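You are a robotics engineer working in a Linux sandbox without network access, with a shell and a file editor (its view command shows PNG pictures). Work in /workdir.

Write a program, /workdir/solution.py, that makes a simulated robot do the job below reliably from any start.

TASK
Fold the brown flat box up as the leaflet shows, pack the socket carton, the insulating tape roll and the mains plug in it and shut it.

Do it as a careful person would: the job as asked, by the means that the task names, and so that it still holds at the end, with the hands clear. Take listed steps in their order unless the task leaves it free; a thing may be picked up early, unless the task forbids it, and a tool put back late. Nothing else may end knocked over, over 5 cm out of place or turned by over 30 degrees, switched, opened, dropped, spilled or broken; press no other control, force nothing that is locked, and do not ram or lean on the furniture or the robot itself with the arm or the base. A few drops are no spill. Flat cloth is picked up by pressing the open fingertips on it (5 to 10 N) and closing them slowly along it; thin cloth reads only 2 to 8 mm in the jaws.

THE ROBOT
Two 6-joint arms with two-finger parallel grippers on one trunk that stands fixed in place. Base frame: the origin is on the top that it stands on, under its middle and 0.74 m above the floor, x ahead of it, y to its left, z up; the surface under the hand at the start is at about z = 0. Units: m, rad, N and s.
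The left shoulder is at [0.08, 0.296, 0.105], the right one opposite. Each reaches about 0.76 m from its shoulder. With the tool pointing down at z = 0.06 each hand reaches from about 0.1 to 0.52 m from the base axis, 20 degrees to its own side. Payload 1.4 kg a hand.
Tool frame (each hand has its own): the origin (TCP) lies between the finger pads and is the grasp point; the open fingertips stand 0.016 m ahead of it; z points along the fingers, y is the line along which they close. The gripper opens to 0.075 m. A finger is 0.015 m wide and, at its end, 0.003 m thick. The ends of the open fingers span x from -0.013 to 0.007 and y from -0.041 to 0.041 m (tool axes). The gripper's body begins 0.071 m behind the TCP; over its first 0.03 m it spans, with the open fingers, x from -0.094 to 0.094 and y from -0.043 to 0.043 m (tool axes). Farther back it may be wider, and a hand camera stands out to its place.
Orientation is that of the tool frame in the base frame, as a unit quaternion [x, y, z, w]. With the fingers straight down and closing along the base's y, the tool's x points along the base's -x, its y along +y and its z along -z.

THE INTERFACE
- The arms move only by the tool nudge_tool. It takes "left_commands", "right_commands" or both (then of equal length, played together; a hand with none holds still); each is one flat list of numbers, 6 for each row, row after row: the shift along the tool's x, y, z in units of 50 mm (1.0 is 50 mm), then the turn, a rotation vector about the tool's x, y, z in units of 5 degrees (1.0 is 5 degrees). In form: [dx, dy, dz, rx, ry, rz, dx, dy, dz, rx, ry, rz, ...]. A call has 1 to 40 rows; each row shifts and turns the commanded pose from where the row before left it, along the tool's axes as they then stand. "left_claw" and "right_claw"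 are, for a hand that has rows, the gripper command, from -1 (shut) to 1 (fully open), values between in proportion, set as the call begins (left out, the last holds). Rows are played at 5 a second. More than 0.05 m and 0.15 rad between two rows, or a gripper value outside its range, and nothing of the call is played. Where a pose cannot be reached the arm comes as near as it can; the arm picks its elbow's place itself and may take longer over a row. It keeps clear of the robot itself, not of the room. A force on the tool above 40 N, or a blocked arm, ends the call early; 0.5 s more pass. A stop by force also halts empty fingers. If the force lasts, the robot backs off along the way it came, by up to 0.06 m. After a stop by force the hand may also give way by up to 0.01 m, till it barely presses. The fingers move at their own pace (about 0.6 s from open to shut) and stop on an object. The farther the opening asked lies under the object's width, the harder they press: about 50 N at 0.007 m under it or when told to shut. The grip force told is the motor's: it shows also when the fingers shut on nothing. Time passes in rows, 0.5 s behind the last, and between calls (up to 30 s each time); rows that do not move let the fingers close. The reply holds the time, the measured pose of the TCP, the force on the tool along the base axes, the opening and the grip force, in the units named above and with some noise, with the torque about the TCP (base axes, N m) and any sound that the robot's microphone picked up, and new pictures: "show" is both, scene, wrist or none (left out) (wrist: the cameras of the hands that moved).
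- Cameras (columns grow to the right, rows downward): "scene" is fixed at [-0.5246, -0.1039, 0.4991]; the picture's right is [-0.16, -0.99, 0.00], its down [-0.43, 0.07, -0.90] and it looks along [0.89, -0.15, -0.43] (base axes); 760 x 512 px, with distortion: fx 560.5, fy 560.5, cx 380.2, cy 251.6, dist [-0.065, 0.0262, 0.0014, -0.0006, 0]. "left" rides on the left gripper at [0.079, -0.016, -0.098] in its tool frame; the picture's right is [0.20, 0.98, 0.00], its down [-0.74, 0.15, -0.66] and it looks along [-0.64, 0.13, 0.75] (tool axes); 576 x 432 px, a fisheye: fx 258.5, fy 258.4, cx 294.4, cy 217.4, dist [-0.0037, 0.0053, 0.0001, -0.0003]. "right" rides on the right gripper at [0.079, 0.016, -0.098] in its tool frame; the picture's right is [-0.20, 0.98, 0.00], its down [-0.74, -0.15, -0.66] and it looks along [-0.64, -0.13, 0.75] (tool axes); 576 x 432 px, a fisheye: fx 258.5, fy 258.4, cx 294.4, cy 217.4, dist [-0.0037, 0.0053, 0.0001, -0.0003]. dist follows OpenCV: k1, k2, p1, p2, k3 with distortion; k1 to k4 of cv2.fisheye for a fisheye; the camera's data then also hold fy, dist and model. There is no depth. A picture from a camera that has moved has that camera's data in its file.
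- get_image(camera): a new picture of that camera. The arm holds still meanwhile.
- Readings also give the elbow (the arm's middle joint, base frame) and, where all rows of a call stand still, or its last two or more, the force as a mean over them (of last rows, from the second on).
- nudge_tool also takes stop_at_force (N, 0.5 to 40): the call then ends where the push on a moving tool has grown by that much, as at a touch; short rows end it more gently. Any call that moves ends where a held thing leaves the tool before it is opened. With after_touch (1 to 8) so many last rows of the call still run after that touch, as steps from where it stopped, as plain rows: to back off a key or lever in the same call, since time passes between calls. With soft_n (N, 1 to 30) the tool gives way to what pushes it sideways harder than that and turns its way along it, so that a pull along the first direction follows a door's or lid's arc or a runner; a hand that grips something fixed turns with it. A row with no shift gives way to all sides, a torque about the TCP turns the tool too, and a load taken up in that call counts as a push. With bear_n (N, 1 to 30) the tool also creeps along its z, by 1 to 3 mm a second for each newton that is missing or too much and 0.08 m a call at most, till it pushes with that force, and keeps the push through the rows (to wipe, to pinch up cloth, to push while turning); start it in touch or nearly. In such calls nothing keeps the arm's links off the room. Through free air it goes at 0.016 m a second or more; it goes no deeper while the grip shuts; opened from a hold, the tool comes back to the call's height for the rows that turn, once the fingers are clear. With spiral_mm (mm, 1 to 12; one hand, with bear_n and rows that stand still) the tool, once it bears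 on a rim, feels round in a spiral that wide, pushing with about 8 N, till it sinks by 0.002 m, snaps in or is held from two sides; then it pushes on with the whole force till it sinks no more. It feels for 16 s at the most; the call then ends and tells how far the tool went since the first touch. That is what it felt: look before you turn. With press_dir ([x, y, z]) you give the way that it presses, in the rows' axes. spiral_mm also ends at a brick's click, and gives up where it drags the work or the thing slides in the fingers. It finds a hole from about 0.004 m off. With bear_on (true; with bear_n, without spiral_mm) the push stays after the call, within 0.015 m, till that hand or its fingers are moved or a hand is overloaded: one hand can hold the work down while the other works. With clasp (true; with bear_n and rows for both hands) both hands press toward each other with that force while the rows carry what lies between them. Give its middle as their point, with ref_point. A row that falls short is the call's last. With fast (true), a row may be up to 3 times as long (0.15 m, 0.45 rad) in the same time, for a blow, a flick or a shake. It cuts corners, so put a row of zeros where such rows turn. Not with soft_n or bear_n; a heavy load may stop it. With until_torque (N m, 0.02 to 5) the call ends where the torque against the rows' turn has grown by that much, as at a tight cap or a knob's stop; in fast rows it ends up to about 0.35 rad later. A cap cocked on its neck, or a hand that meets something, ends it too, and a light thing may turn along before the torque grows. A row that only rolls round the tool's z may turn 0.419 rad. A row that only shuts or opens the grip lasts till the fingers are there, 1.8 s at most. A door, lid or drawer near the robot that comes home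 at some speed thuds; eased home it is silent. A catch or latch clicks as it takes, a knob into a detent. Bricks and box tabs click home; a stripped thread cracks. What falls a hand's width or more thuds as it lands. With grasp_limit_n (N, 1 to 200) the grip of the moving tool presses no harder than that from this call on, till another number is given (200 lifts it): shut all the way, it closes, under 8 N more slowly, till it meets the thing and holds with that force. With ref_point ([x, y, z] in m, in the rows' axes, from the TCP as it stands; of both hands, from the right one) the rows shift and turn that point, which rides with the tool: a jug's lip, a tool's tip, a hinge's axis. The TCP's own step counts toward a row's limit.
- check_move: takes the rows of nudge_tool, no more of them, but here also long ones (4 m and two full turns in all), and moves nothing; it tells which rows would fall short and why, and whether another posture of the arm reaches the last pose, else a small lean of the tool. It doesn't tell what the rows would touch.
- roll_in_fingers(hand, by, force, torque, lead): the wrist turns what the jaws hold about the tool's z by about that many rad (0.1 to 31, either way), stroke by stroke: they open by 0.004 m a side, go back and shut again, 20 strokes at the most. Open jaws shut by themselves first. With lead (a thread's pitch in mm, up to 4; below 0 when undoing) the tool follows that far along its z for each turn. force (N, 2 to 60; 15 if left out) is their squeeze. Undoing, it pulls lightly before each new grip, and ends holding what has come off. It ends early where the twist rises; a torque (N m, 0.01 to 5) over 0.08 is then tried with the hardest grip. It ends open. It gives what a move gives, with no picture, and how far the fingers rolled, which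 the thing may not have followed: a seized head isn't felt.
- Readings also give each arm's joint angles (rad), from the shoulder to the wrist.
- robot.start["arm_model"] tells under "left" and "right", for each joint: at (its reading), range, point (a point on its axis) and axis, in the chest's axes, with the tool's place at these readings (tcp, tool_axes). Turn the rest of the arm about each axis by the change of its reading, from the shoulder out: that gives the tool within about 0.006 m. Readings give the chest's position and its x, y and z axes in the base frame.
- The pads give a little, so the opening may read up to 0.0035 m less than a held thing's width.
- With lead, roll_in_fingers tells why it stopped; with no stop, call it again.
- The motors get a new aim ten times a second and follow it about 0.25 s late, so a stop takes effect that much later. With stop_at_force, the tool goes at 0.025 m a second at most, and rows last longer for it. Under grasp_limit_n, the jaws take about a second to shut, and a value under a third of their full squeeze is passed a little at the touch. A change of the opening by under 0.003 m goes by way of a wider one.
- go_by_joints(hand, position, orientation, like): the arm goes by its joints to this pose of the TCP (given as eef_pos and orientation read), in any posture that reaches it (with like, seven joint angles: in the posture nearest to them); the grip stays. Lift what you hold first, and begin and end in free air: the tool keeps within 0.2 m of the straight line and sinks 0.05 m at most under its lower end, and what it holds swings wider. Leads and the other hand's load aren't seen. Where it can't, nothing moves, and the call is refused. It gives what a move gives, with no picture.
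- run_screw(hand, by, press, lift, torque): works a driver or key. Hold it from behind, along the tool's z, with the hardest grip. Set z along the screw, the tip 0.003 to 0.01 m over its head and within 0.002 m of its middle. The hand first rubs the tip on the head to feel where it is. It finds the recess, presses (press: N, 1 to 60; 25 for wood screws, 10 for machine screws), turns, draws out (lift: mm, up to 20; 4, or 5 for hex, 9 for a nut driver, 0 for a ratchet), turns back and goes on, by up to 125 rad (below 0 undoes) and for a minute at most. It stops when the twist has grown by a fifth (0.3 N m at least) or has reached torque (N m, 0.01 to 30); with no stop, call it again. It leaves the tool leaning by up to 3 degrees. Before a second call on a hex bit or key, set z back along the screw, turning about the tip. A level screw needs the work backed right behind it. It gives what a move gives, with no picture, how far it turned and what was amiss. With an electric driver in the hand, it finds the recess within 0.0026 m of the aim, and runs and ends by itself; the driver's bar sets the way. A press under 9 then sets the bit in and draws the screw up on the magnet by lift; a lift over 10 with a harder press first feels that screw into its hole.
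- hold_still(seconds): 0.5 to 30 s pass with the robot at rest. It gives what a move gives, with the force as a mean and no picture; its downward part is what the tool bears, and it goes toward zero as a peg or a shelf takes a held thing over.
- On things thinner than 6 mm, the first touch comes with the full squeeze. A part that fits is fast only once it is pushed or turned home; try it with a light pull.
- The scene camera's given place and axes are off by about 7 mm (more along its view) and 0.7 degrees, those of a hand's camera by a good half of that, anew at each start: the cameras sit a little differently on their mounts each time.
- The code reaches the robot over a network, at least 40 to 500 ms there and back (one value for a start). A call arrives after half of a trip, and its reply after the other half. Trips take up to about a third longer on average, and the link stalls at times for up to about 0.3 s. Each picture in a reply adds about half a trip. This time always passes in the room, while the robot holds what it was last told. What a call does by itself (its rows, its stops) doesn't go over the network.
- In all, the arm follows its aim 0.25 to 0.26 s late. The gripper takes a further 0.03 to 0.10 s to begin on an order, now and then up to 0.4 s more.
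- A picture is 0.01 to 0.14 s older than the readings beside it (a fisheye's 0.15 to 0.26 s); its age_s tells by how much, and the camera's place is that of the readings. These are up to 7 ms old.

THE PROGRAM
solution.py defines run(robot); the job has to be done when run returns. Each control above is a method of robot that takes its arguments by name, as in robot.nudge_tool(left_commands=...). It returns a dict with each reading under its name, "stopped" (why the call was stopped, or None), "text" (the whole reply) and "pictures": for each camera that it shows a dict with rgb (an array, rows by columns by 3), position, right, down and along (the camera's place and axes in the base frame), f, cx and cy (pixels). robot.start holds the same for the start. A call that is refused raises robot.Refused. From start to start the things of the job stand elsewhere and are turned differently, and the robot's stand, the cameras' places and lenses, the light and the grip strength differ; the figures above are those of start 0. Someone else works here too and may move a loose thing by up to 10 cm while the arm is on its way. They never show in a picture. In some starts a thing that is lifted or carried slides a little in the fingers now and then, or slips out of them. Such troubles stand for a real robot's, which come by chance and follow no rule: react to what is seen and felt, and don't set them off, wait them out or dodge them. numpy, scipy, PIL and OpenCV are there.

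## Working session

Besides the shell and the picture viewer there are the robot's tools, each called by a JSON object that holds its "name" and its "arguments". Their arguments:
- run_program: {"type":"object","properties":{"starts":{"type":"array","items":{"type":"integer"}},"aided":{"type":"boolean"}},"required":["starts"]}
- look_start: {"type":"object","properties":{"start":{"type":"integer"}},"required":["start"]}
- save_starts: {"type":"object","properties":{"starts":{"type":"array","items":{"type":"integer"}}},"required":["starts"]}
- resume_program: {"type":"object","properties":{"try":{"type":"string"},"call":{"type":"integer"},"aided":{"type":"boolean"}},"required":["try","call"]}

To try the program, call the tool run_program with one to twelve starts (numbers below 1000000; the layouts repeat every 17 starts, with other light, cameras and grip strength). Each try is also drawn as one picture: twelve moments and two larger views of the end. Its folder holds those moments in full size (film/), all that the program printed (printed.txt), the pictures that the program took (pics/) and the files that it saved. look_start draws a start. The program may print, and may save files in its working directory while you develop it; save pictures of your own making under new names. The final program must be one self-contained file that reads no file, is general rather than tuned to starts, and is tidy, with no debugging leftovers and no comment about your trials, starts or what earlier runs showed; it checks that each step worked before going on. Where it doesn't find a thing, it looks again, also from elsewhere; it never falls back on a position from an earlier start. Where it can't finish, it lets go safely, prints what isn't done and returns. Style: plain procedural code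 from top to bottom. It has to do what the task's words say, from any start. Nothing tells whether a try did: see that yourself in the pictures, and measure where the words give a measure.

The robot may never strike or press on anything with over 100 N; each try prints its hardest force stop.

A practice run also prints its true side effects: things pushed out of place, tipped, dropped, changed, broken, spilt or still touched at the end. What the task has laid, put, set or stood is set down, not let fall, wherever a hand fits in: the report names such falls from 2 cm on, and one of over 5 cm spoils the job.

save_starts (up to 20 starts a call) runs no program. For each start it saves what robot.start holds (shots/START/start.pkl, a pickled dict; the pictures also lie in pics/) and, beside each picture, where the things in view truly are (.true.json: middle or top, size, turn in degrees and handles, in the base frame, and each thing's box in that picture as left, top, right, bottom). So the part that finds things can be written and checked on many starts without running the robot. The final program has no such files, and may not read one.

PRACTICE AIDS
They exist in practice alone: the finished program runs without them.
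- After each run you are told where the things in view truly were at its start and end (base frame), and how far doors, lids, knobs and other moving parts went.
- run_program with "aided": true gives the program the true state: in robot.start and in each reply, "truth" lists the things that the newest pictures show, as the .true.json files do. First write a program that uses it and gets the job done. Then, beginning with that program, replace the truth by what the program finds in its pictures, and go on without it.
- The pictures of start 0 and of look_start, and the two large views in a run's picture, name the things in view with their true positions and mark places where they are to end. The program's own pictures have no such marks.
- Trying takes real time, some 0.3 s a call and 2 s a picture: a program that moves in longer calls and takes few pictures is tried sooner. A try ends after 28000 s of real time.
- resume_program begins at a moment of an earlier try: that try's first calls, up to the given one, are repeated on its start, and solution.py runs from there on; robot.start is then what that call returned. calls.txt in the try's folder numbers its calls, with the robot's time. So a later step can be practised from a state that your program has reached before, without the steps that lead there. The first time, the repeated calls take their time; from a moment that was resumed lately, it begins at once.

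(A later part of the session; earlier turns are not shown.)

{"name": "resume_program", "arguments": {"try": "021_start2", "call": 137, "aided": true}}

```text
start 2: the program ran to its end; ended at 297 s after 34 calls; force stops 0; side effects: none; picture: runs/025_start2/film.png
truly, at the start (base frame, m): brown flat box middle [0.275, -0.038, 0.002], turned 93.0 degrees; socket carton middle [0.197, -0.431, 0.013], turned -90.0 degrees; brown flat box inside top [0.273, -0.038, 0.003], turned 93.0 degrees; insulating tape roll middle [0.09, 0.14, 0.009], turned -172.0 degrees; mains plug middle [0.232, 0.222, 0.01], turned 81.0 degrees; brown flat box left front ear middle [0.367, -0.147, 0.002], turned to -0.0 degrees (shut 90.0, open 0.0); brown flat box left side middle [0.28, -0.152, 0.002], turned to 0.0 degrees (shut 90.0, open 0.0); brown flat box right front ear middle [0.356, 0.081, 0.002], turned to -0.0 degrees (shut 90.0, open 0.0); brown flat box left back ear middle [0.197, -0.155, 0.002], turned to 0.0 degrees (shut 90.0, open 0.0); brown flat box right side middle [0.269, 0.076, 0.002], turned to 0.0 degrees (shut 90.0, open 0.0); brown flat box wall top middle [0.385, -0.032, 0.002], turned to -0.0 degrees (shut 90.0, open 0.0); brown flat box inner wall middle [0.41, -0.031, 0.002], turned to -0.0 degrees (shut 90.0, open 0.0); brown flat box front wall middle [0.359, -0.033, 0.002], turned to -0.0 degrees (shut 90.0, open 0.0); brown flat box right back ear middle [0.186, 0.072, 0.002], turned to 0.0 degrees (shut 90.0, open 0.0); brown flat box left lid wing middle [0.114, -0.149, 0.002], turned to 0.0 degrees (shut 90.0, open 0.0); brown flat box back wall middle [0.191, -0.042, 0.002], turned to -0.0 degrees (shut 90.0, open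 0.0)
truly, at the end (base frame, m): brown flat box middle [0.284, 0.012, 0.002], turned 0.0 degrees; socket carton middle [0.197, -0.431, 0.013], turned -90.0 degrees; brown flat box inside top [0.284, 0.014, 0.003], turned 0.0 degrees; insulating tape roll middle [0.098, 0.199, 0.009], turned -125.0 degrees; mains plug middle [0.269, 0.29, 0.01], turned 90.0 degrees; brown flat box lid flap middle [0.282, 0.25, 0.002], turned to -0.0 degrees (shut 90.0, open 0.0); brown flat box lid middle [0.282, 0.176, 0.002], turned to 0.2 degrees (shut 90.0, open 0.0); brown flat box right lid wing middle [0.386, 0.179, 0.002], turned to 0.1 degrees (shut 90.0, open 0.0); brown flat box left lid wing middle [0.179, 0.177, 0.002], turned to 0.2 degrees (shut 90.0, open 0.0); brown flat box inner wall middle [0.285, -0.099, 0.055], turned to 4.2 degrees (shut 90.0, open 0.0); brown flat box wall top middle [0.285, -0.086, 0.034], turned to 12.8 degrees (shut 90.0, open 0.0); brown flat box back wall middle [0.283, 0.097, 0.002], turned to -0.0 degrees (shut 90.0, open 0.0); brown flat box right back ear middle [0.357, 0.072, 0.03], turned to 88.1 degrees (shut 90.0, open 0.0); brown flat box front wall middle [0.284, -0.066, 0.016], turned to 40.5 degrees (shut 90.0, open 0.0); brown flat box left back ear middle [0.211, 0.071, 0.029], turned to 87.2 degrees (shut 90.0, open 0.0); brown flat box right front ear middle [0.356, -0.053, 0.031], turned to 74.7 degrees (shut 90.0, open 0.0)
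truly, parts that move: brown flat box left front ear turns from 90 (shut) to 0 (open) degrees: -0 at the start, -0 to 86.6 on the way, 81.6 at the end; brown flat box left side turns from 90 (shut) to 0 (open) degrees: 0 at the start, 0 to 77.2 on the way, 76.3 at the end; brown flat box right front ear turns from 90 (shut) to 0 (open) degrees: -0 at the start, -0 to 86.1 on the way, 74.7 at the end; brown flat box left back ear turns from 90 (shut) to 0 (open) degrees: 0 at the start, 0 to 87.6 on the way, 87.2 at the end; brown flat box right side turns from 90 (shut) to 0 (open) degrees: 0 at the start, 0 to 82.1 on the way, 72.8 at the end; brown flat box wall top turns from 90 (shut) to 0 (open) degrees: -0 at the start, -0 to 36.4 on the way, 12.8 at the end; brown flat box inner wall turns from 90 (shut) to 0 (open) degrees: -0 at the start, -0 to 18.8 on the way, 4.2 at the end; brown flat box front wall turns from 90 (shut) to 0 (open) degrees: -0 at the start, -0 to 80 on the way, 40.5 at the end
```

```bash
cd /workdir; ./lg
```

```text
== 025_start2
139 hold l[-26 28 -1.5] F[-1 4 24] o0.1 | Ls=77 Rs=82 Lf=82 Rf=75 Lb=88 Rb=88 ([0.278, -0.041, 0.001], 0.0, 0)
141 push r[-1 -149 18.5] F[-1 -12 2] o34.2 |  
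142 lift r[-1 -144 41.3] F[3 -16 -0] o34.2 | fw=3 wt=11 iw=11 
143 lift r[-1 -127 63.2] F[1 -10 2] o33.8 | wt=36 iw=19 
144 off r[0 -158 21.9] F[-0 1 2] o34.0 | fw=0 wt=12 iw=2 
148 40 r[1 -112 70.1] F[2 -4 -3] o34.1 | fw=30 wt=23 iw=9 
149 90 r[0 -53 95.8] F[-6 -3 -3] o34.0 | Rs=76 Lf=85 Rf=85 fw=75 
150 rel r[-1 -122 52.8] F[-0 2 3] o34.2 | Lf=82 Rf=75 fw=35 wt=14 iw=5 
MARK front1 153 t 272.4
154 up r[-3 -80 72.1] F[-6 -4 -3] o48.3 | fw=52 
155 50 r[-5 -65 55.6] F[0 -8 5] o48.2 | Rs=74 Rf=79 fw=59 wt=16 
156 105 r[-5 -71 17.2] F[-4 -2 2] o48.0 | Rf=75 fw=46 
MARK front2 159 t 283.6
160 roll r[-3 -49 19.6] F[-1 -0 -0] o42.0 | fw=42 ([0.281, 0.007, 0.003], 1.0, 1)
161 roll r[-1 -50 18.1] F[1 0 3] o35.4 | fw=44 wt=18 ([0.281, 0.006, 0.002], 1.0, 0)
162 roll r[-1 -49 17.6] F[3 2 3] o25.8 | wt=25 iw=11 ([0.282, 0.004, 0.002], 0.0, 0)
163 roll r[1 -31 30.0] F[-1 4 11] o2.4 | Lf=86 Rf=86 fw=80 wt=6 iw=0 ([0.283, -0.001, 0.002], 0.0, 0)
164 roll r[1 -31 30.1] F[-1 3 9] o2.5 |  
166 open r[1 -49 16.2] F[-1 0 2] o39.5 | Lf=82 Rf=75 fw=43 wt=12 iw=4 ([0.283, 0.011, 0.002], 0.0, 0)
171 done | fw=40 ([0.284, 0.012, 0.002], 0.0, 0)
MARK front 171 t 297.1
```

```bash
cd /workdir; ls; ls dev src runs; wc -l src/* dev/*.py; cat mk lg
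```

```text
__pycache__
dev
lg
mk
pics
runs
shots
solution.py
src
start0
v
dev:
base0.py
base1.py
base2.py
blank.npy
dbg.py
e1.py
e2.py
e3.py
ed.py
errfit.py
errfit2.py
exp.py
exp1.py
exp_lift.py
exp_views.py
kin.py
last
lib.py
pnp.py
sight.pkl
steps.py
t1.py
t2.py
t3.py
t4.py
tools.py
track.py

runs:
003_start0
004_start2
005_start2
006_start2
007_start2
008_start2
009_start2
010_start2
011_start2
012_start2
012_start23
013_start3
014_start3
015_start2
015_start30
016_start2
016_start30
017_start2
018_start2
019_start2
020_start2
021_start2
022_start2
023_start2
024_start2
025_start2

src:
10_geometry.py
20_arms.py
30_cameras.py
40_blank.py
50_model.py
70_fold.py
   82 src/10_geometry.py
  166 src/20_arms.py
   66 src/30_cameras.py
  154 src/40_blank.py
   38 src/50_model.py
   27 src/70_fold.py
   51 dev/base0.py
   83 dev/base1.py
   46 dev/base2.py
  103 dev/dbg.py
   12 dev/e1.py
   18 dev/e2.py
    5 dev/e3.py
   11 dev/ed.py
   20 dev/errfit.py
   24 dev/errfit2.py
   28 dev/exp.py
   38 dev/exp1.py
   32 dev/exp_lift.py
   24 dev/exp_views.py
   54 dev/kin.py
   34 dev/lib.py
   65 dev/pnp.py
   83 dev/steps.py
   10 dev/t1.py
   15 dev/t2.py
   24 dev/t3.py
   12 dev/t4.py
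   47 dev/tools.py
   26 dev/track.py
 1398 total
#!/bin/bash
# usage: ./mk exp_file [mark.pkl]
cd /workdir
cat src/[1-8]*.py dev/dbg.py dev/steps.py > solution.py
[ -n "$2" ] && echo "BLOB = '$(base64 -w0 $2)'" >> solution.py
cat $1 >> solution.py
python3 -m py_compile solution.py
#!/bin/bash
n=${1:-$(ls /workdir/runs | tail -1 | cut -c1-3)}
for d in /workdir/runs/${n}*; do echo "== $(basename $d)"; cat $d/log.txt; done
```

```bash
cd /workdir; cat src/10_geometry.py src/20_arms.py
```

```text
"""Fold a flat mailer box, pack three things in it and shut it.

Lengths are in millimetres and angles in degrees, except joint angles (radians).
A pose is a 4 x 4 matrix. The pose of a hand has its origin between the fingertips.
"""
import cv2
import numpy as np
from numpy.linalg import inv, norm
from scipy.optimize import least_squares
from scipy.spatial.transform import Rotation

X, Y, Z = np.eye(3)


class GiveUp(Exception):
    """A step could not be done."""


# ---------------------------------------------------------------- geometry

def cos(deg):
    return np.cos(np.radians(deg))


def sin(deg):
    return np.sin(np.radians(deg))


def wrap(deg):
    return (deg + 180) % 360 - 180


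def heading(v):
    return np.degrees(np.arctan2(v[1], v[0]))


def unit(v):
    v = np.asarray(v, float)
    return v / (norm(v, axis=-1, keepdims=True) + 1e-12)


def shift(v):
    pose = np.eye(4)
    pose[:3, 3] = v
    return pose


def turn(axis, deg, about=(0, 0, 0)):
    x, y, z = axis
    cross = np.array([[0, -z, y], [z, 0, -x], [-y, x, 0]])
    pose = np.eye(4)
    pose[:3, :3] += sin(deg) * cross + (1 - cos(deg)) * cross @ cross
    pose[:3, 3] = about - pose[:3, :3] @ about
    return pose


def on_table(x, y, yaw):
    return shift([x, y, 0]) @ turn(Z, yaw)


def apply(pose, points):
    return np.asarray(points, float) @ pose[:3, :3].T + pose[:3, 3]


def from_vector(v):
    """The pose of a shift and a rotation vector."""
    return shift(v[:3]) @ turn(unit(v[3:]), norm(v[3:]))


def to_vector(pose):
    return np.r_[pose[:3, 3], np.degrees(Rotation.from_matrix(pose[:3, :3]).as_rotvec())]


def aim(point, along, camera_side):
    """The pose at a point with z along the fingers and x toward the hand camera's side."""
    z = unit(along)
    y = unit(np.cross(z, camera_side))
    pose = shift(point)
    pose[:3, :3] = np.c_[np.cross(y, z), y, z]
    return pose


# ---------------------------------------------------------------- the arms

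HANDS = ("left", "right")
SIGN = {"left": 1, "right": -1}
OTHER = {"left": "right", "right": "left"}
SHOULDER = {hand: np.array([60.0, 300 * SIGN[hand], 105]) for hand in HANDS}
UPPER_ARM, FOREARM, WRIST, HAND_LENGTH, CRANK, TIP = 264, 252.2, 74, 182.3, 44, 16
ELBOW_KINK = 0.2401
JOINT_LOW = np.array([-2.583, -1.535, 0.035, -1.535, 0.035, -2.059])
JOINT_HIGH = np.array([2.583, 2.059, 3.054, 1.535, 3.106, 2.059])
JOINT_STIFFNESS = np.array([80e3, 80e3, 80e3, 40e3, 10e3, 10e3])
OPEN = 75

state = {}


def forward(hand, q):
    """The hand's pose at these joint angles, and a point on and the axis of each joint."""
    m = -SIGN[hand]
    a = np.degrees(q)
    base = shift(SHOULDER[hand]) @ turn(Z, m * a[0])
    shoulder = base @ shift(20 * X) @ turn(Y, a[1])
    elbow = shoulder @ shift(UPPER_ARM * Z) @ turn(Y, np.degrees(q[2] - ELBOW_KINK))
    wrist = elbow @ shift(FOREARM * Z) @ turn(Y, np.degrees(q[3] + ELBOW_KINK))
    palm = wrist @ shift(WRIST * Z) @ turn(X, m * (a[4] - 90)) @ turn(Z, m * a[5])
    points = np.array([link[:3, 3] for link in (base, shoulder, elbow, wrist, palm, palm)])
    axes = np.array([m * Z, base[:3, 1], base[:3, 1], base[:3, 1], m * wrist[:3, 0], m * palm[:3, 2]])
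    return palm @ shift([CRANK, 0, HAND_LENGTH]), points, axes


def inverse(hand, pose):
    """The joint angles for a pose, and how far they keep from their limits."""
    m = -SIGN[hand]
    palm = apply(pose, [-CRANK, 0, -HAND_LENGTH]) - SHOULDER[hand]
    local = turn(Z, -heading(palm)) @ pose
    pitch = np.arctan2(local[0, 2], local[2, 2]) % (2 * np.pi)
    side = -np.arcsin(np.clip(local[1, 2], -1, 1))
    roll = np.arctan2(local[1, 0], local[1, 1])
    out, up = norm(palm[:2]) - 20 - WRIST * np.sin(pitch), palm[2] - WRIST * np.cos(pitch)
    stretch = (out**2 + up**2 - UPPER_ARM**2 - FOREARM**2) / (2 * UPPER_ARM * FOREARM)
    bend = np.arccos(np.clip(stretch, -1, 1))
    lift = np.arctan2(out, up) - np.arctan2(FOREARM * np.sin(bend), UPPER_ARM + FOREARM * np.cos(bend))
    q = np.array([m * np.radians(heading(palm)), lift, bend + ELBOW_KINK,
                  pitch - lift - bend - ELBOW_KINK, np.pi / 2 + m * side, m * roll])
    return q, min(np.min(q - JOINT_LOW), np.min(JOINT_HIGH - q), 0.97 - stretch)


def read_pose(hand):
    pose = shift(1000 * np.array(state["reply"][hand + "_eef_pos"]))
    pose[:3, :3] = Rotation.from_quat(state["reply"][hand + "_orientation"]).as_matrix()
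    return pose @ shift(TIP * Z)


def read_opening(hand):
    return 1000 * state["reply"][hand + "_opening"]


def base_error(hand, errors):
    return shift(SHOULDER[hand]) @ from_vector(errors[hand]["base"]) @ shift(-SHOULDER[hand])


def calibrated(hand, q, errors):
    """Where the hand truly is when the motors read these joint angles."""
    return base_error(hand, errors) @ forward(hand, q + errors[hand]["joints"])[0]


def command_for(hand, pose):
    """What the motors must be told for the hand to be truly at this pose."""
    q = inverse(hand, inv(base_error(hand, state["errors"])) @ pose)[0]
    return forward(hand, q - state["errors"][hand]["joints"])[0]


def true_pose(hand):
    return calibrated(hand, inverse(hand, read_pose(hand))[0], state["errors"])


def goal_pose(hand):
    return calibrated(hand, inverse(hand, state["command"][hand])[0], state["errors"])


def pressing(hand, pose, force):
    """The pose to command so that the soft arm, stopped at this pose, pushes with this force."""
    q = inverse(hand, pose)[0]
    _, points, axes = forward(hand, q)
    return forward(hand, q + np.cross(axes, pose[:3, 3] - points) @ force / JOINT_STIFFNESS)[0]


def play(paths, jaws=None, **options):
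    """Send true poses, one for each row; tell whether all of them were played."""
    for first in range(0, max(map(len, paths.values())), 40):
        order = dict(options)
        for hand, path in paths.items():
            rows = []
            for pose in path[first:first + 40]:
                command = command_for(hand, pose)
                step = shift(TIP * Z) @ inv(state["command"][hand]) @ command @ shift(-TIP * Z)
                rows += (to_vector(step) / [50, 50, 50, 5, 5, 5]).tolist()
                state["command"][hand] = command
            order[hand + "_commands"] = rows
            if jaws and hand in jaws and first == 0:
                order[hand + "_claw"] = float(2 * jaws[hand] / OPEN - 1)
        reply = state["reply"] = state["robot"].nudge_tool(**order)
        if reply["stopped"] or any("out of reach" in key for key in reply):
            for hand in paths:
                state["command"][hand] = read_pose(hand)
                state["adrift"].add(hand)
            return False
    return True


def straight(hand, start, end, part):
    return start @ from_vector(part * to_vector(inv(start) @ end))


def swung(hand, start, end, part):
    """Between two poses by the joints, but without sinking on the way."""
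    pose = forward(hand, (1 - part) * inverse(hand, start)[0] + part * inverse(hand, end)[0])[0]
    pose[2, 3] = max(pose[2, 3], (1 - part) * start[2, 3] + part * end[2, 3])
    return pose


def move(goals, speed=100, jaws=None, between=straight, **options):
    """Take each hand through its list of poses, at about this speed in mm/s."""
    paths = {hand: [goal_pose(hand)] for hand in goals}
    for k in range(max(map(len, goals.values()))):
        legs = {hand: (paths[hand][-1], poses[min(k, len(poses) - 1)]) for hand, poses in goals.items()}
        rows = 1
        for hand, leg in legs.items():
            marks = [between(hand, *leg, part) for part in np.linspace(0, 1, 5)]
            steps = 4 * np.array([to_vector(inv(a) @ b) for a, b in zip(marks, marks[1:])])
            rows = max(rows, norm(steps[:, :3], axis=1).max() * 5 / speed, norm(steps[:, 3:], axis=1).max() / 7)
        rows = int(np.ceil(rows))
        for hand, leg in legs.items():
            paths[hand] += [between(hand, *leg, (i + 1) / rows) for i in range(rows)]
    return play({hand: path[1:] for hand, path in paths.items()}, jaws, **options)


def travel(goals, jaws=None, speed=190):
    """Take hands through free air. After a stop, tie the command to a known pose again."""
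    move(goals, speed, jaws, swung)
    for hand in state["adrift"] & set(goals):
        command = command_for(hand, goals[hand][-1])
        state["reply"] = state["robot"].go_by_joints(
            hand=hand, position=(apply(command, -TIP * Z) / 1000).tolist(),
            orientation=Rotation.from_matrix(command[:3, :3]).as_quat().tolist(),
            like=np.insert(inverse(hand, command)[0], 2, 0).tolist())
        state["command"][hand] = command
        state["adrift"].remove(hand)


def set_jaws(hand, opening, **options):
    play({hand: [goal_pose(hand)] * 4}, {hand: opening}, **options)
    return read_opening(hand)


def wait(seconds):
    state["reply"] = state["robot"].hold_still(seconds=seconds)


def reachable(hand, pose):
    """Whether the joints allow the pose and the hand keeps clear of its own base and the pole."""
    corners = apply(pose, [[0, 0, 0], [95, 0, -120], [-90, 0, -80], [-CRANK, 0, -HAND_LENGTH]])[:, :2]
    clear = norm(corners - SHOULDER[hand][:2], axis=1).min() > 100 and norm(corners, axis=1).min() > 100
    return clear and min(inverse(hand, pose)[1], inverse(hand, command_for(hand, pose))[1]) > 0.03
```

```bash
cd /workdir; cat src/30_cameras.py src/40_blank.py src/50_model.py src/70_fold.py
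```

```text
# ---------------------------------------------------------------- the cameras

def make_view(name, picture):
    """A picture with its lens, the camera's place as told and a map of its colours."""
    told = shift(1000 * np.array(picture["position"]))
    axes = np.c_[picture["right"], picture["down"], picture["along"]]
    told[:3, :3] = Rotation.from_matrix(axes).as_matrix()
    rgb = cv2.GaussianBlur(picture["rgb"].astype(np.float32), (0, 0), 0.7)
    view = {"name": name, "rgb": rgb, "told": told, "fisheye": picture.get("model") == "fisheye",
            "focal": np.array([picture["f"], picture.get("fy", picture["f"])]),
            "centre": np.array([picture["cx"], picture["cy"]]),
            "dist": np.array(picture.get("dist", np.zeros(5)), float)}
    if name in HANDS:
        view["joints"] = inverse(name, read_pose(name))[0]
        view["told"] = inv(read_pose(name)) @ told
    view["pose"] = camera_pose(view, state["errors"])
    return view


def camera_pose(view, errors):
    name = view["name"]
    pose = view["told"] @ from_vector(errors[name]["mount"])
    return calibrated(name, view["joints"], errors) @ pose if name in HANDS else pose


def take_view(name):
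    return make_view(name, state["robot"].get_image(camera=name)["pictures"][name])


def project(view, points):
    local = apply(inv(view["pose"]), points)
    k = view["dist"]
    if view["fisheye"]:
        angle = np.arctan2(norm(local[..., :2], axis=-1, keepdims=True), local[..., 2:])
        flat = unit(local[..., :2]) * angle * np.polyval([k[3], k[2], k[1], k[0], 1], angle**2)
    else:
        flat = local[..., :2] / np.maximum(local[..., 2:], 1)
        r2 = np.minimum(np.sum(flat**2, axis=-1, keepdims=True), 2)
        skew = np.array([k[3], k[2]])
        flat = flat * (np.polyval([k[4], k[1], k[0], 1], r2) + 2 * (np.clip(flat, -2, 2) @ skew)[..., None]) + r2 * skew
    return flat * view["focal"] + view["centre"]


def sample(image, pixels):
    pixels = np.clip(pixels, -9, 9999).astype(np.float32)
    return cv2.remap(image, pixels[..., 0], pixels[..., 1], cv2.INTER_LINEAR)


def plan_view(view, corner, size, cell, height):
    """The picture laid onto a level plane: rows run along x and columns along y."""
    x, y = np.meshgrid(*(corner[i] + np.arange(0, size[i], cell) for i in range(2)), indexing="ij")
    return sample(view["rgb"], project(view, np.dstack([x, y, np.full(x.shape, height)])))


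def redness(rgb):
    return (rgb[..., 0] - rgb[..., 1]) / (rgb[..., 0] + rgb[..., 1] + 10)


def is_card(rgb):
    return (redness(rgb) > 0.03) & (rgb[..., 2] > 0.35 * rgb[..., 1]) & (rgb[..., 2] < 0.88 * rgb[..., 1])


def is_green(rgb):
    return (redness(rgb) < -0.08) & (rgb[..., 1] > rgb[..., 2])


# ---------------------------------------------------------------- the flat blank

HALF_OUTLINE = [(0, -156), (34, -156), (34, -159), (68, -159), (68, -156), (87, -156), (89.5, -113.5),
                (89.5, -106.5), (91.5, -106.5), (91.5, -58.5), (94.5, -58.5), (94.5, -115.7), (125, -115.7),
                (135.5, -96), (135.5, -58.5), (137, -58.5), (137, 58.5), (135.3, 58.5), (135.1, 93), (125, 112.2),
                (94.5, 112.2), (94.5, 58.5), (91.5, 58.5), (91.5, 106.6), (87.5, 106.6), (87.5, 113), (100.5, 120),
                (113, 133), (124.4, 155), (124.4, 200.5), (87.5, 215), (87.5, 220), (83, 220), (71, 258), (0, 258)]
OUTLINE = np.array([(x, y, 3) for x, y in HALF_OUTLINE] + [(-x, y, 3) for x, y in HALF_OUTLINE[-2:0:-1]])
TABLE_CORNER, TABLE_SIZE = np.array([-300, -800]), (1200, 1600)


def edge_points(corners, gap):
    """Points along a closed polygon, and the direction of the edge at each."""
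    points, directions = [], []
    for a, b in zip(corners, np.roll(corners, -1, axis=0)):
        for distance in np.arange(3, norm(b - a) - 2, gap):
            points.append(a + distance * unit(b - a))
            directions.append(unit(b - a))
    return np.array(points), np.array(directions)


def find_blank(views):
    """Where the flat outline best covers the card colour: x, y and yaw, and the share that agrees."""
    cell, radius = 5, 58
    plans = [plan_view(view, TABLE_CORNER, TABLE_SIZE, cell, 3) for view in views]
    evidence = np.sign(sum(is_card(plan) * 1.0 - is_green(plan) for plan in plans)).astype(np.float32)
    best, place = 0, None
    for yaw in range(0, 360, 3):
        shape = np.zeros((2 * radius + 1,) * 2, np.float32)
        corners = apply(turn(Z, yaw), OUTLINE)[:, 1::-1] / cell + radius
        cv2.fillPoly(shape, [np.round(corners).astype(np.int32)], 1)
        _, score, _, (column, row) = cv2.minMaxLoc(cv2.filter2D(evidence, -1, shape / shape.sum()))
        if score > best:
            best, place = score, np.r_[TABLE_CORNER + cell * np.array([row, column]), wrap(yaw)].astype(float)
    return place, best


def match_outline(view, points, directions, window):
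    """For points on the card's rim, the nearby pixel where card gives way to green."""
    pixels = project(view, points)
    along = unit(project(view, points + directions) - pixels)
    normals = np.c_[-along[:, 1], along[:, 0]]
    offsets = np.arange(-window - 3, window + 3.01, 0.5)
    rgb = sample(view["rgb"], pixels[:, None] + normals[:, None] * offsets[:, None])
    drop = rgb[:, 5:-7, 0] - rgb[:, 7:-5, 0]
    rim = drop * is_card(rgb[:, :-12]) * is_green(rgb[:, 12:])
    i, k = np.arange(len(points)), np.clip(np.argmax(rim, axis=1), 1, drop.shape[1] - 2)
    before, peak, after = drop[i, k - 1], drop[i, k], drop[i, k + 1]
    offset = offsets[k + 6] + np.clip(0.25 * (before - after) / np.minimum(before - 2 * peak + after, -1e-3), -1, 1)
    return rim[i, k] > 8, pixels + normals * offset[:, None], normals


def sight_blank(view, place):
    """The camera's pose in the flat blank's frame, with its covariance; None if the outline is not seen."""
    points, directions = edge_points(OUTLINE, 4)
    guess = inv(on_table(*place)) @ view["pose"]
    change = np.zeros(6)
    for window in (40, 25, 12, 6, 3, 2.5) if view["fisheye"] else (12, 6, 3, 2):
        seen, pixels, normals = match_outline(dict(view, pose=guess @ from_vector(change)), points, directions, window)
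        if seen.sum() < 50:
            return None

        def misfit(v):
            gaps = project(dict(view, pose=guess @ from_vector(v)), points[seen]) - pixels[seen]
            return np.r_[np.sum(gaps * normals[seen], axis=1), v[:3] * window / 60]

        fit = least_squares(misfit, change, loss="cauchy", f_scale=window / 6, x_scale=[3, 3, 3, 1, 1, 1])
        change = fit.x
    if np.median(np.abs(fit.fun)) > 0.6:
        return None
    return guess @ from_vector(change), inv(fit.jac.T @ fit.jac)


def unpack_errors(v):
    """The errors of the arms and cameras, from numbers in units of their usual size."""
    errors = {"scene": {"mount": v[36:42] * [7, 7, 12, 0.7, 0.7, 0.7]}}
    for hand, part in zip(HANDS, v[:36].reshape(2, 3, 6)):
        errors[hand] = {"joints": part[0] * [0.015, 0.015, 0.015, 0.04, 0.04, 0.04],
                        "base": part[1] * [3, 3, 3, 0.5, 0.5, 0.5], "mount": part[2] * [3, 3, 3, 0.3, 0.3, 0.3]}
    return errors


def calibrate(sightings, places):
    """Fit the errors of the arms and cameras, and the blank's places, to all sightings of the blank."""
    def blanks(v):
        return np.array(places) + v[42:].reshape(-1, 3) * [50, 50, 10]

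    def misfit(v):
        errors, frames = unpack_errors(v), [on_table(*place) for place in blanks(v)]
        gaps = [v]
        for view, index, pose, covariance in sightings:
            slack = np.diag([0.3, 0.3, 0.3, 0.01, 0.01, 0.01]) * (view["name"] in HANDS)
            gap = to_vector(inv(frames[index] @ pose) @ camera_pose(view, errors))
            gap = np.linalg.solve(np.linalg.cholesky(covariance / 2 + slack), gap)
            gaps.append(gap / np.sqrt(1 + norm(gap) / 8))
        return np.concatenate(gaps)

    v = np.zeros(42 + 3 * len(places))
    for _ in range(2):
        v = least_squares(misfit, v, x_scale=30, max_nfev=6).x
        gaps = norm(misfit(v)[len(v):].reshape(-1, 6), axis=1)
        DEBUG("calib", np.round(gaps, 1), np.round(blanks(v), 1))
        sightings[:] = [sighting for sighting, gap in zip(sightings, gaps) if gap < 6]
    state["errors"] = unpack_errors(v)
    return list(blanks(v))


def rest_pose(hand):
    return aim([290, 300 * SIGN[hand], 130], [0.1, -0.45 * SIGN[hand], -1], [-0.4, SIGN[hand], 0])


def survey_poses(hand, place):
    """Varied poses from which the hand's camera sees the blank."""
    poses = []
    for x, y, lean, sway, roll, height in (
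            (0, 30, 25, 0, 0, 150), (0, -50, 5, 0, -70, 90), (70, -40, 35, 30, 50, 70), (0, 60, 5, 0, 70, 90),
            (-70, -40, 35, -30, -50, 70), (0, 120, 20, 25, -30, 110), (0, -60, 20, -25, 30, 110),
            (-70, 60, 45, 0, 90, 80), (70, 60, 45, 0, -90, 80), (0, -90, 0, 0, 0, 70)):
        target = apply(on_table(*place), [x, y, 0])
        for extra in (0, 15, -15):
            facing = turn(Z, heading(target - SHOULDER[hand])) @ turn(Y, -lean - extra) @ turn(X, sway) @ turn(Z, roll)
            pose = shift(target) @ facing @ aim([0, 0, 0], -Z, -X)
            sight = pose[:3, :3] @ [-0.35, 0, 0.94]
            pose = pose @ shift(-35 * X)
            pose = shift(sight * (height - pose[2, 3]) / sight[2]) @ pose
            if reachable(hand, pose) and norm(pose[:2, 3] - target[:2]) < 200:
                poses.append(pose)
                break
    return sorted(poses, key=lambda pose: inverse(hand, pose)[0][5])


def survey(sightings, places):
    """Look at the blank in its newest place with all cameras, and calibrate on it."""
    views = [take_view("scene")]
    for hand in HANDS:
        for pose in survey_poses(hand, places[-1]):
            if norm(pose[:2, 3] - goal_pose(OTHER[hand])[:2, 3]) > 190:
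                travel({hand: [pose, pose, pose]})
                views.append(take_view(hand))
        travel({hand: [rest_pose(hand)]})
    for view in views:
        found = sight_blank(view, places[-1])
        DEBUG(view["name"], found is not None and np.round(to_vector(inv(view["pose"]) @ on_table(*places[-1]) @ found[0]), 1))
        if found:
            sightings.append((view, len(places) - 1, *found))
    places[:] = calibrate(sightings, places)


def begin(robot):
    state.clear()
    state.update(robot=robot, reply=robot.start, adrift=set(HANDS), errors=unpack_errors(np.zeros(42)))
    state["command"] = {hand: read_pose(hand) for hand in HANDS}


# ---------------------------------------------------------------- the box as hinged panels
# Box frame: origin under the middle of the floor, x toward the right side, y toward the lid.
# A panel: its parent, a point on its hinge, the hinge's axis and its outline on the flat blank.

def strip(near, far, near_half, far_half):
    return [(-near_half, near), (near_half, near), (far_half, far), (-far_half, far)]


PANELS = {
    "floor": (None, (0, 0), X, strip(-61.5, 61.5, 91.5, 91.5)),
    "front wall": ("floor", (0, -61.5), -X, strip(-61.5, -106.5, 91.5, 91.5)),
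    "wall top": ("front wall", (0, -106.5), -X, strip(-106.5, -113.5, 89.5, 89.5)),
    "inner wall": ("wall top", (0, -113.5), -X, strip(-113.5, -156, 89.5, 87)),
    "back wall": ("floor", (0, 61.5), X, strip(61.5, 106.5, 91.5, 91.5)),
    "lid": ("back wall", (0, 106.5), X, strip(106.5, 220, 87.5, 87.5)),
    "flap": ("lid", (0, 220), X, strip(220, 258, 83, 71)),
}
END = {1: "right ", -1: "left "}
for end, prefix in END.items():
    for part, parent, hinge, axis, corners in (
            ("side", "floor", (91.5, 0), -end * Y, [(91.5, -58.5), (137, -58.5), (137, 58.5), (91.5, 58.5)]),
            ("front ear", prefix + "side", (0, -58.3), -X,
             [(94.5, -58.3), (94.5, -115.7), (125, -115.7), (135.5, -96), (135.5, -58.3)]),
            ("back ear", prefix + "side", (0, 58.3), X,
             [(94.5, 58.3), (135.3, 58.3), (135.1, 93), (125, 112.2), (94.5, 112.2)]),
            ("wing", "lid", (86, 0), -end * Y,
             [(86, 112.2), (100.5, 120), (113, 133), (124.4, 155), (124.4, 200.5), (86, 215.6)])):
        PANELS[prefix + part] = (parent, (end * hinge[0], hinge[1]), axis, [(end * x, y) for x, y in corners])


def panel_poses(angles):
    """For each panel, what takes its points from the flat blank to the box folded by these angles."""
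    poses = {None: np.eye(4)}
    for name, (parent, hinge, axis, _) in PANELS.items():
        poses[name] = poses[parent] @ turn(axis, angles.get(name, 0), (*hinge, 1.5))
    return poses


# ---------------------------------------------------------------- folding

def leaning(toward, deg):
    """The direction of fingers that point down and, by so many degrees, toward somewhere."""
    return sin(deg) * unit(toward) - cos(deg) * Z


def at_box(hand, point, along, camera_side, opening=0, finger=-Z, force=(0, 0, 0)):
    """A pose given in the box frame. With open jaws, the point is the tip of the finger on the named side."""
    pose = aim(point, along, camera_side)
    pose = state["frame"] @ pose @ shift(-np.sign(pose[:3, 1] @ finger) * opening / 2 * Y)
    CHECK(hand, pose, opening)
    return pressing(hand, pose, state["frame"][:3, :3] @ force)


def hold_down(hand, point, along, camera_side, force=20):
    point = np.array(point, float)
    travel({hand: [at_box(hand, point + 65 * Z, along, camera_side)]}, {hand: 0})
    move({hand: [at_box(hand, point + 2 * Z, along, camera_side),
                 at_box(hand, point, along, camera_side, force=-force * Z)]}, 60)


def rise(*hands, height=70):
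    """Take the push off, then lift the hands straight up."""
    move({hand: [true_pose(hand), shift(max(height - true_pose(hand)[2, 3], 0) * Z) @ true_pose(hand)] for hand in hands})
```

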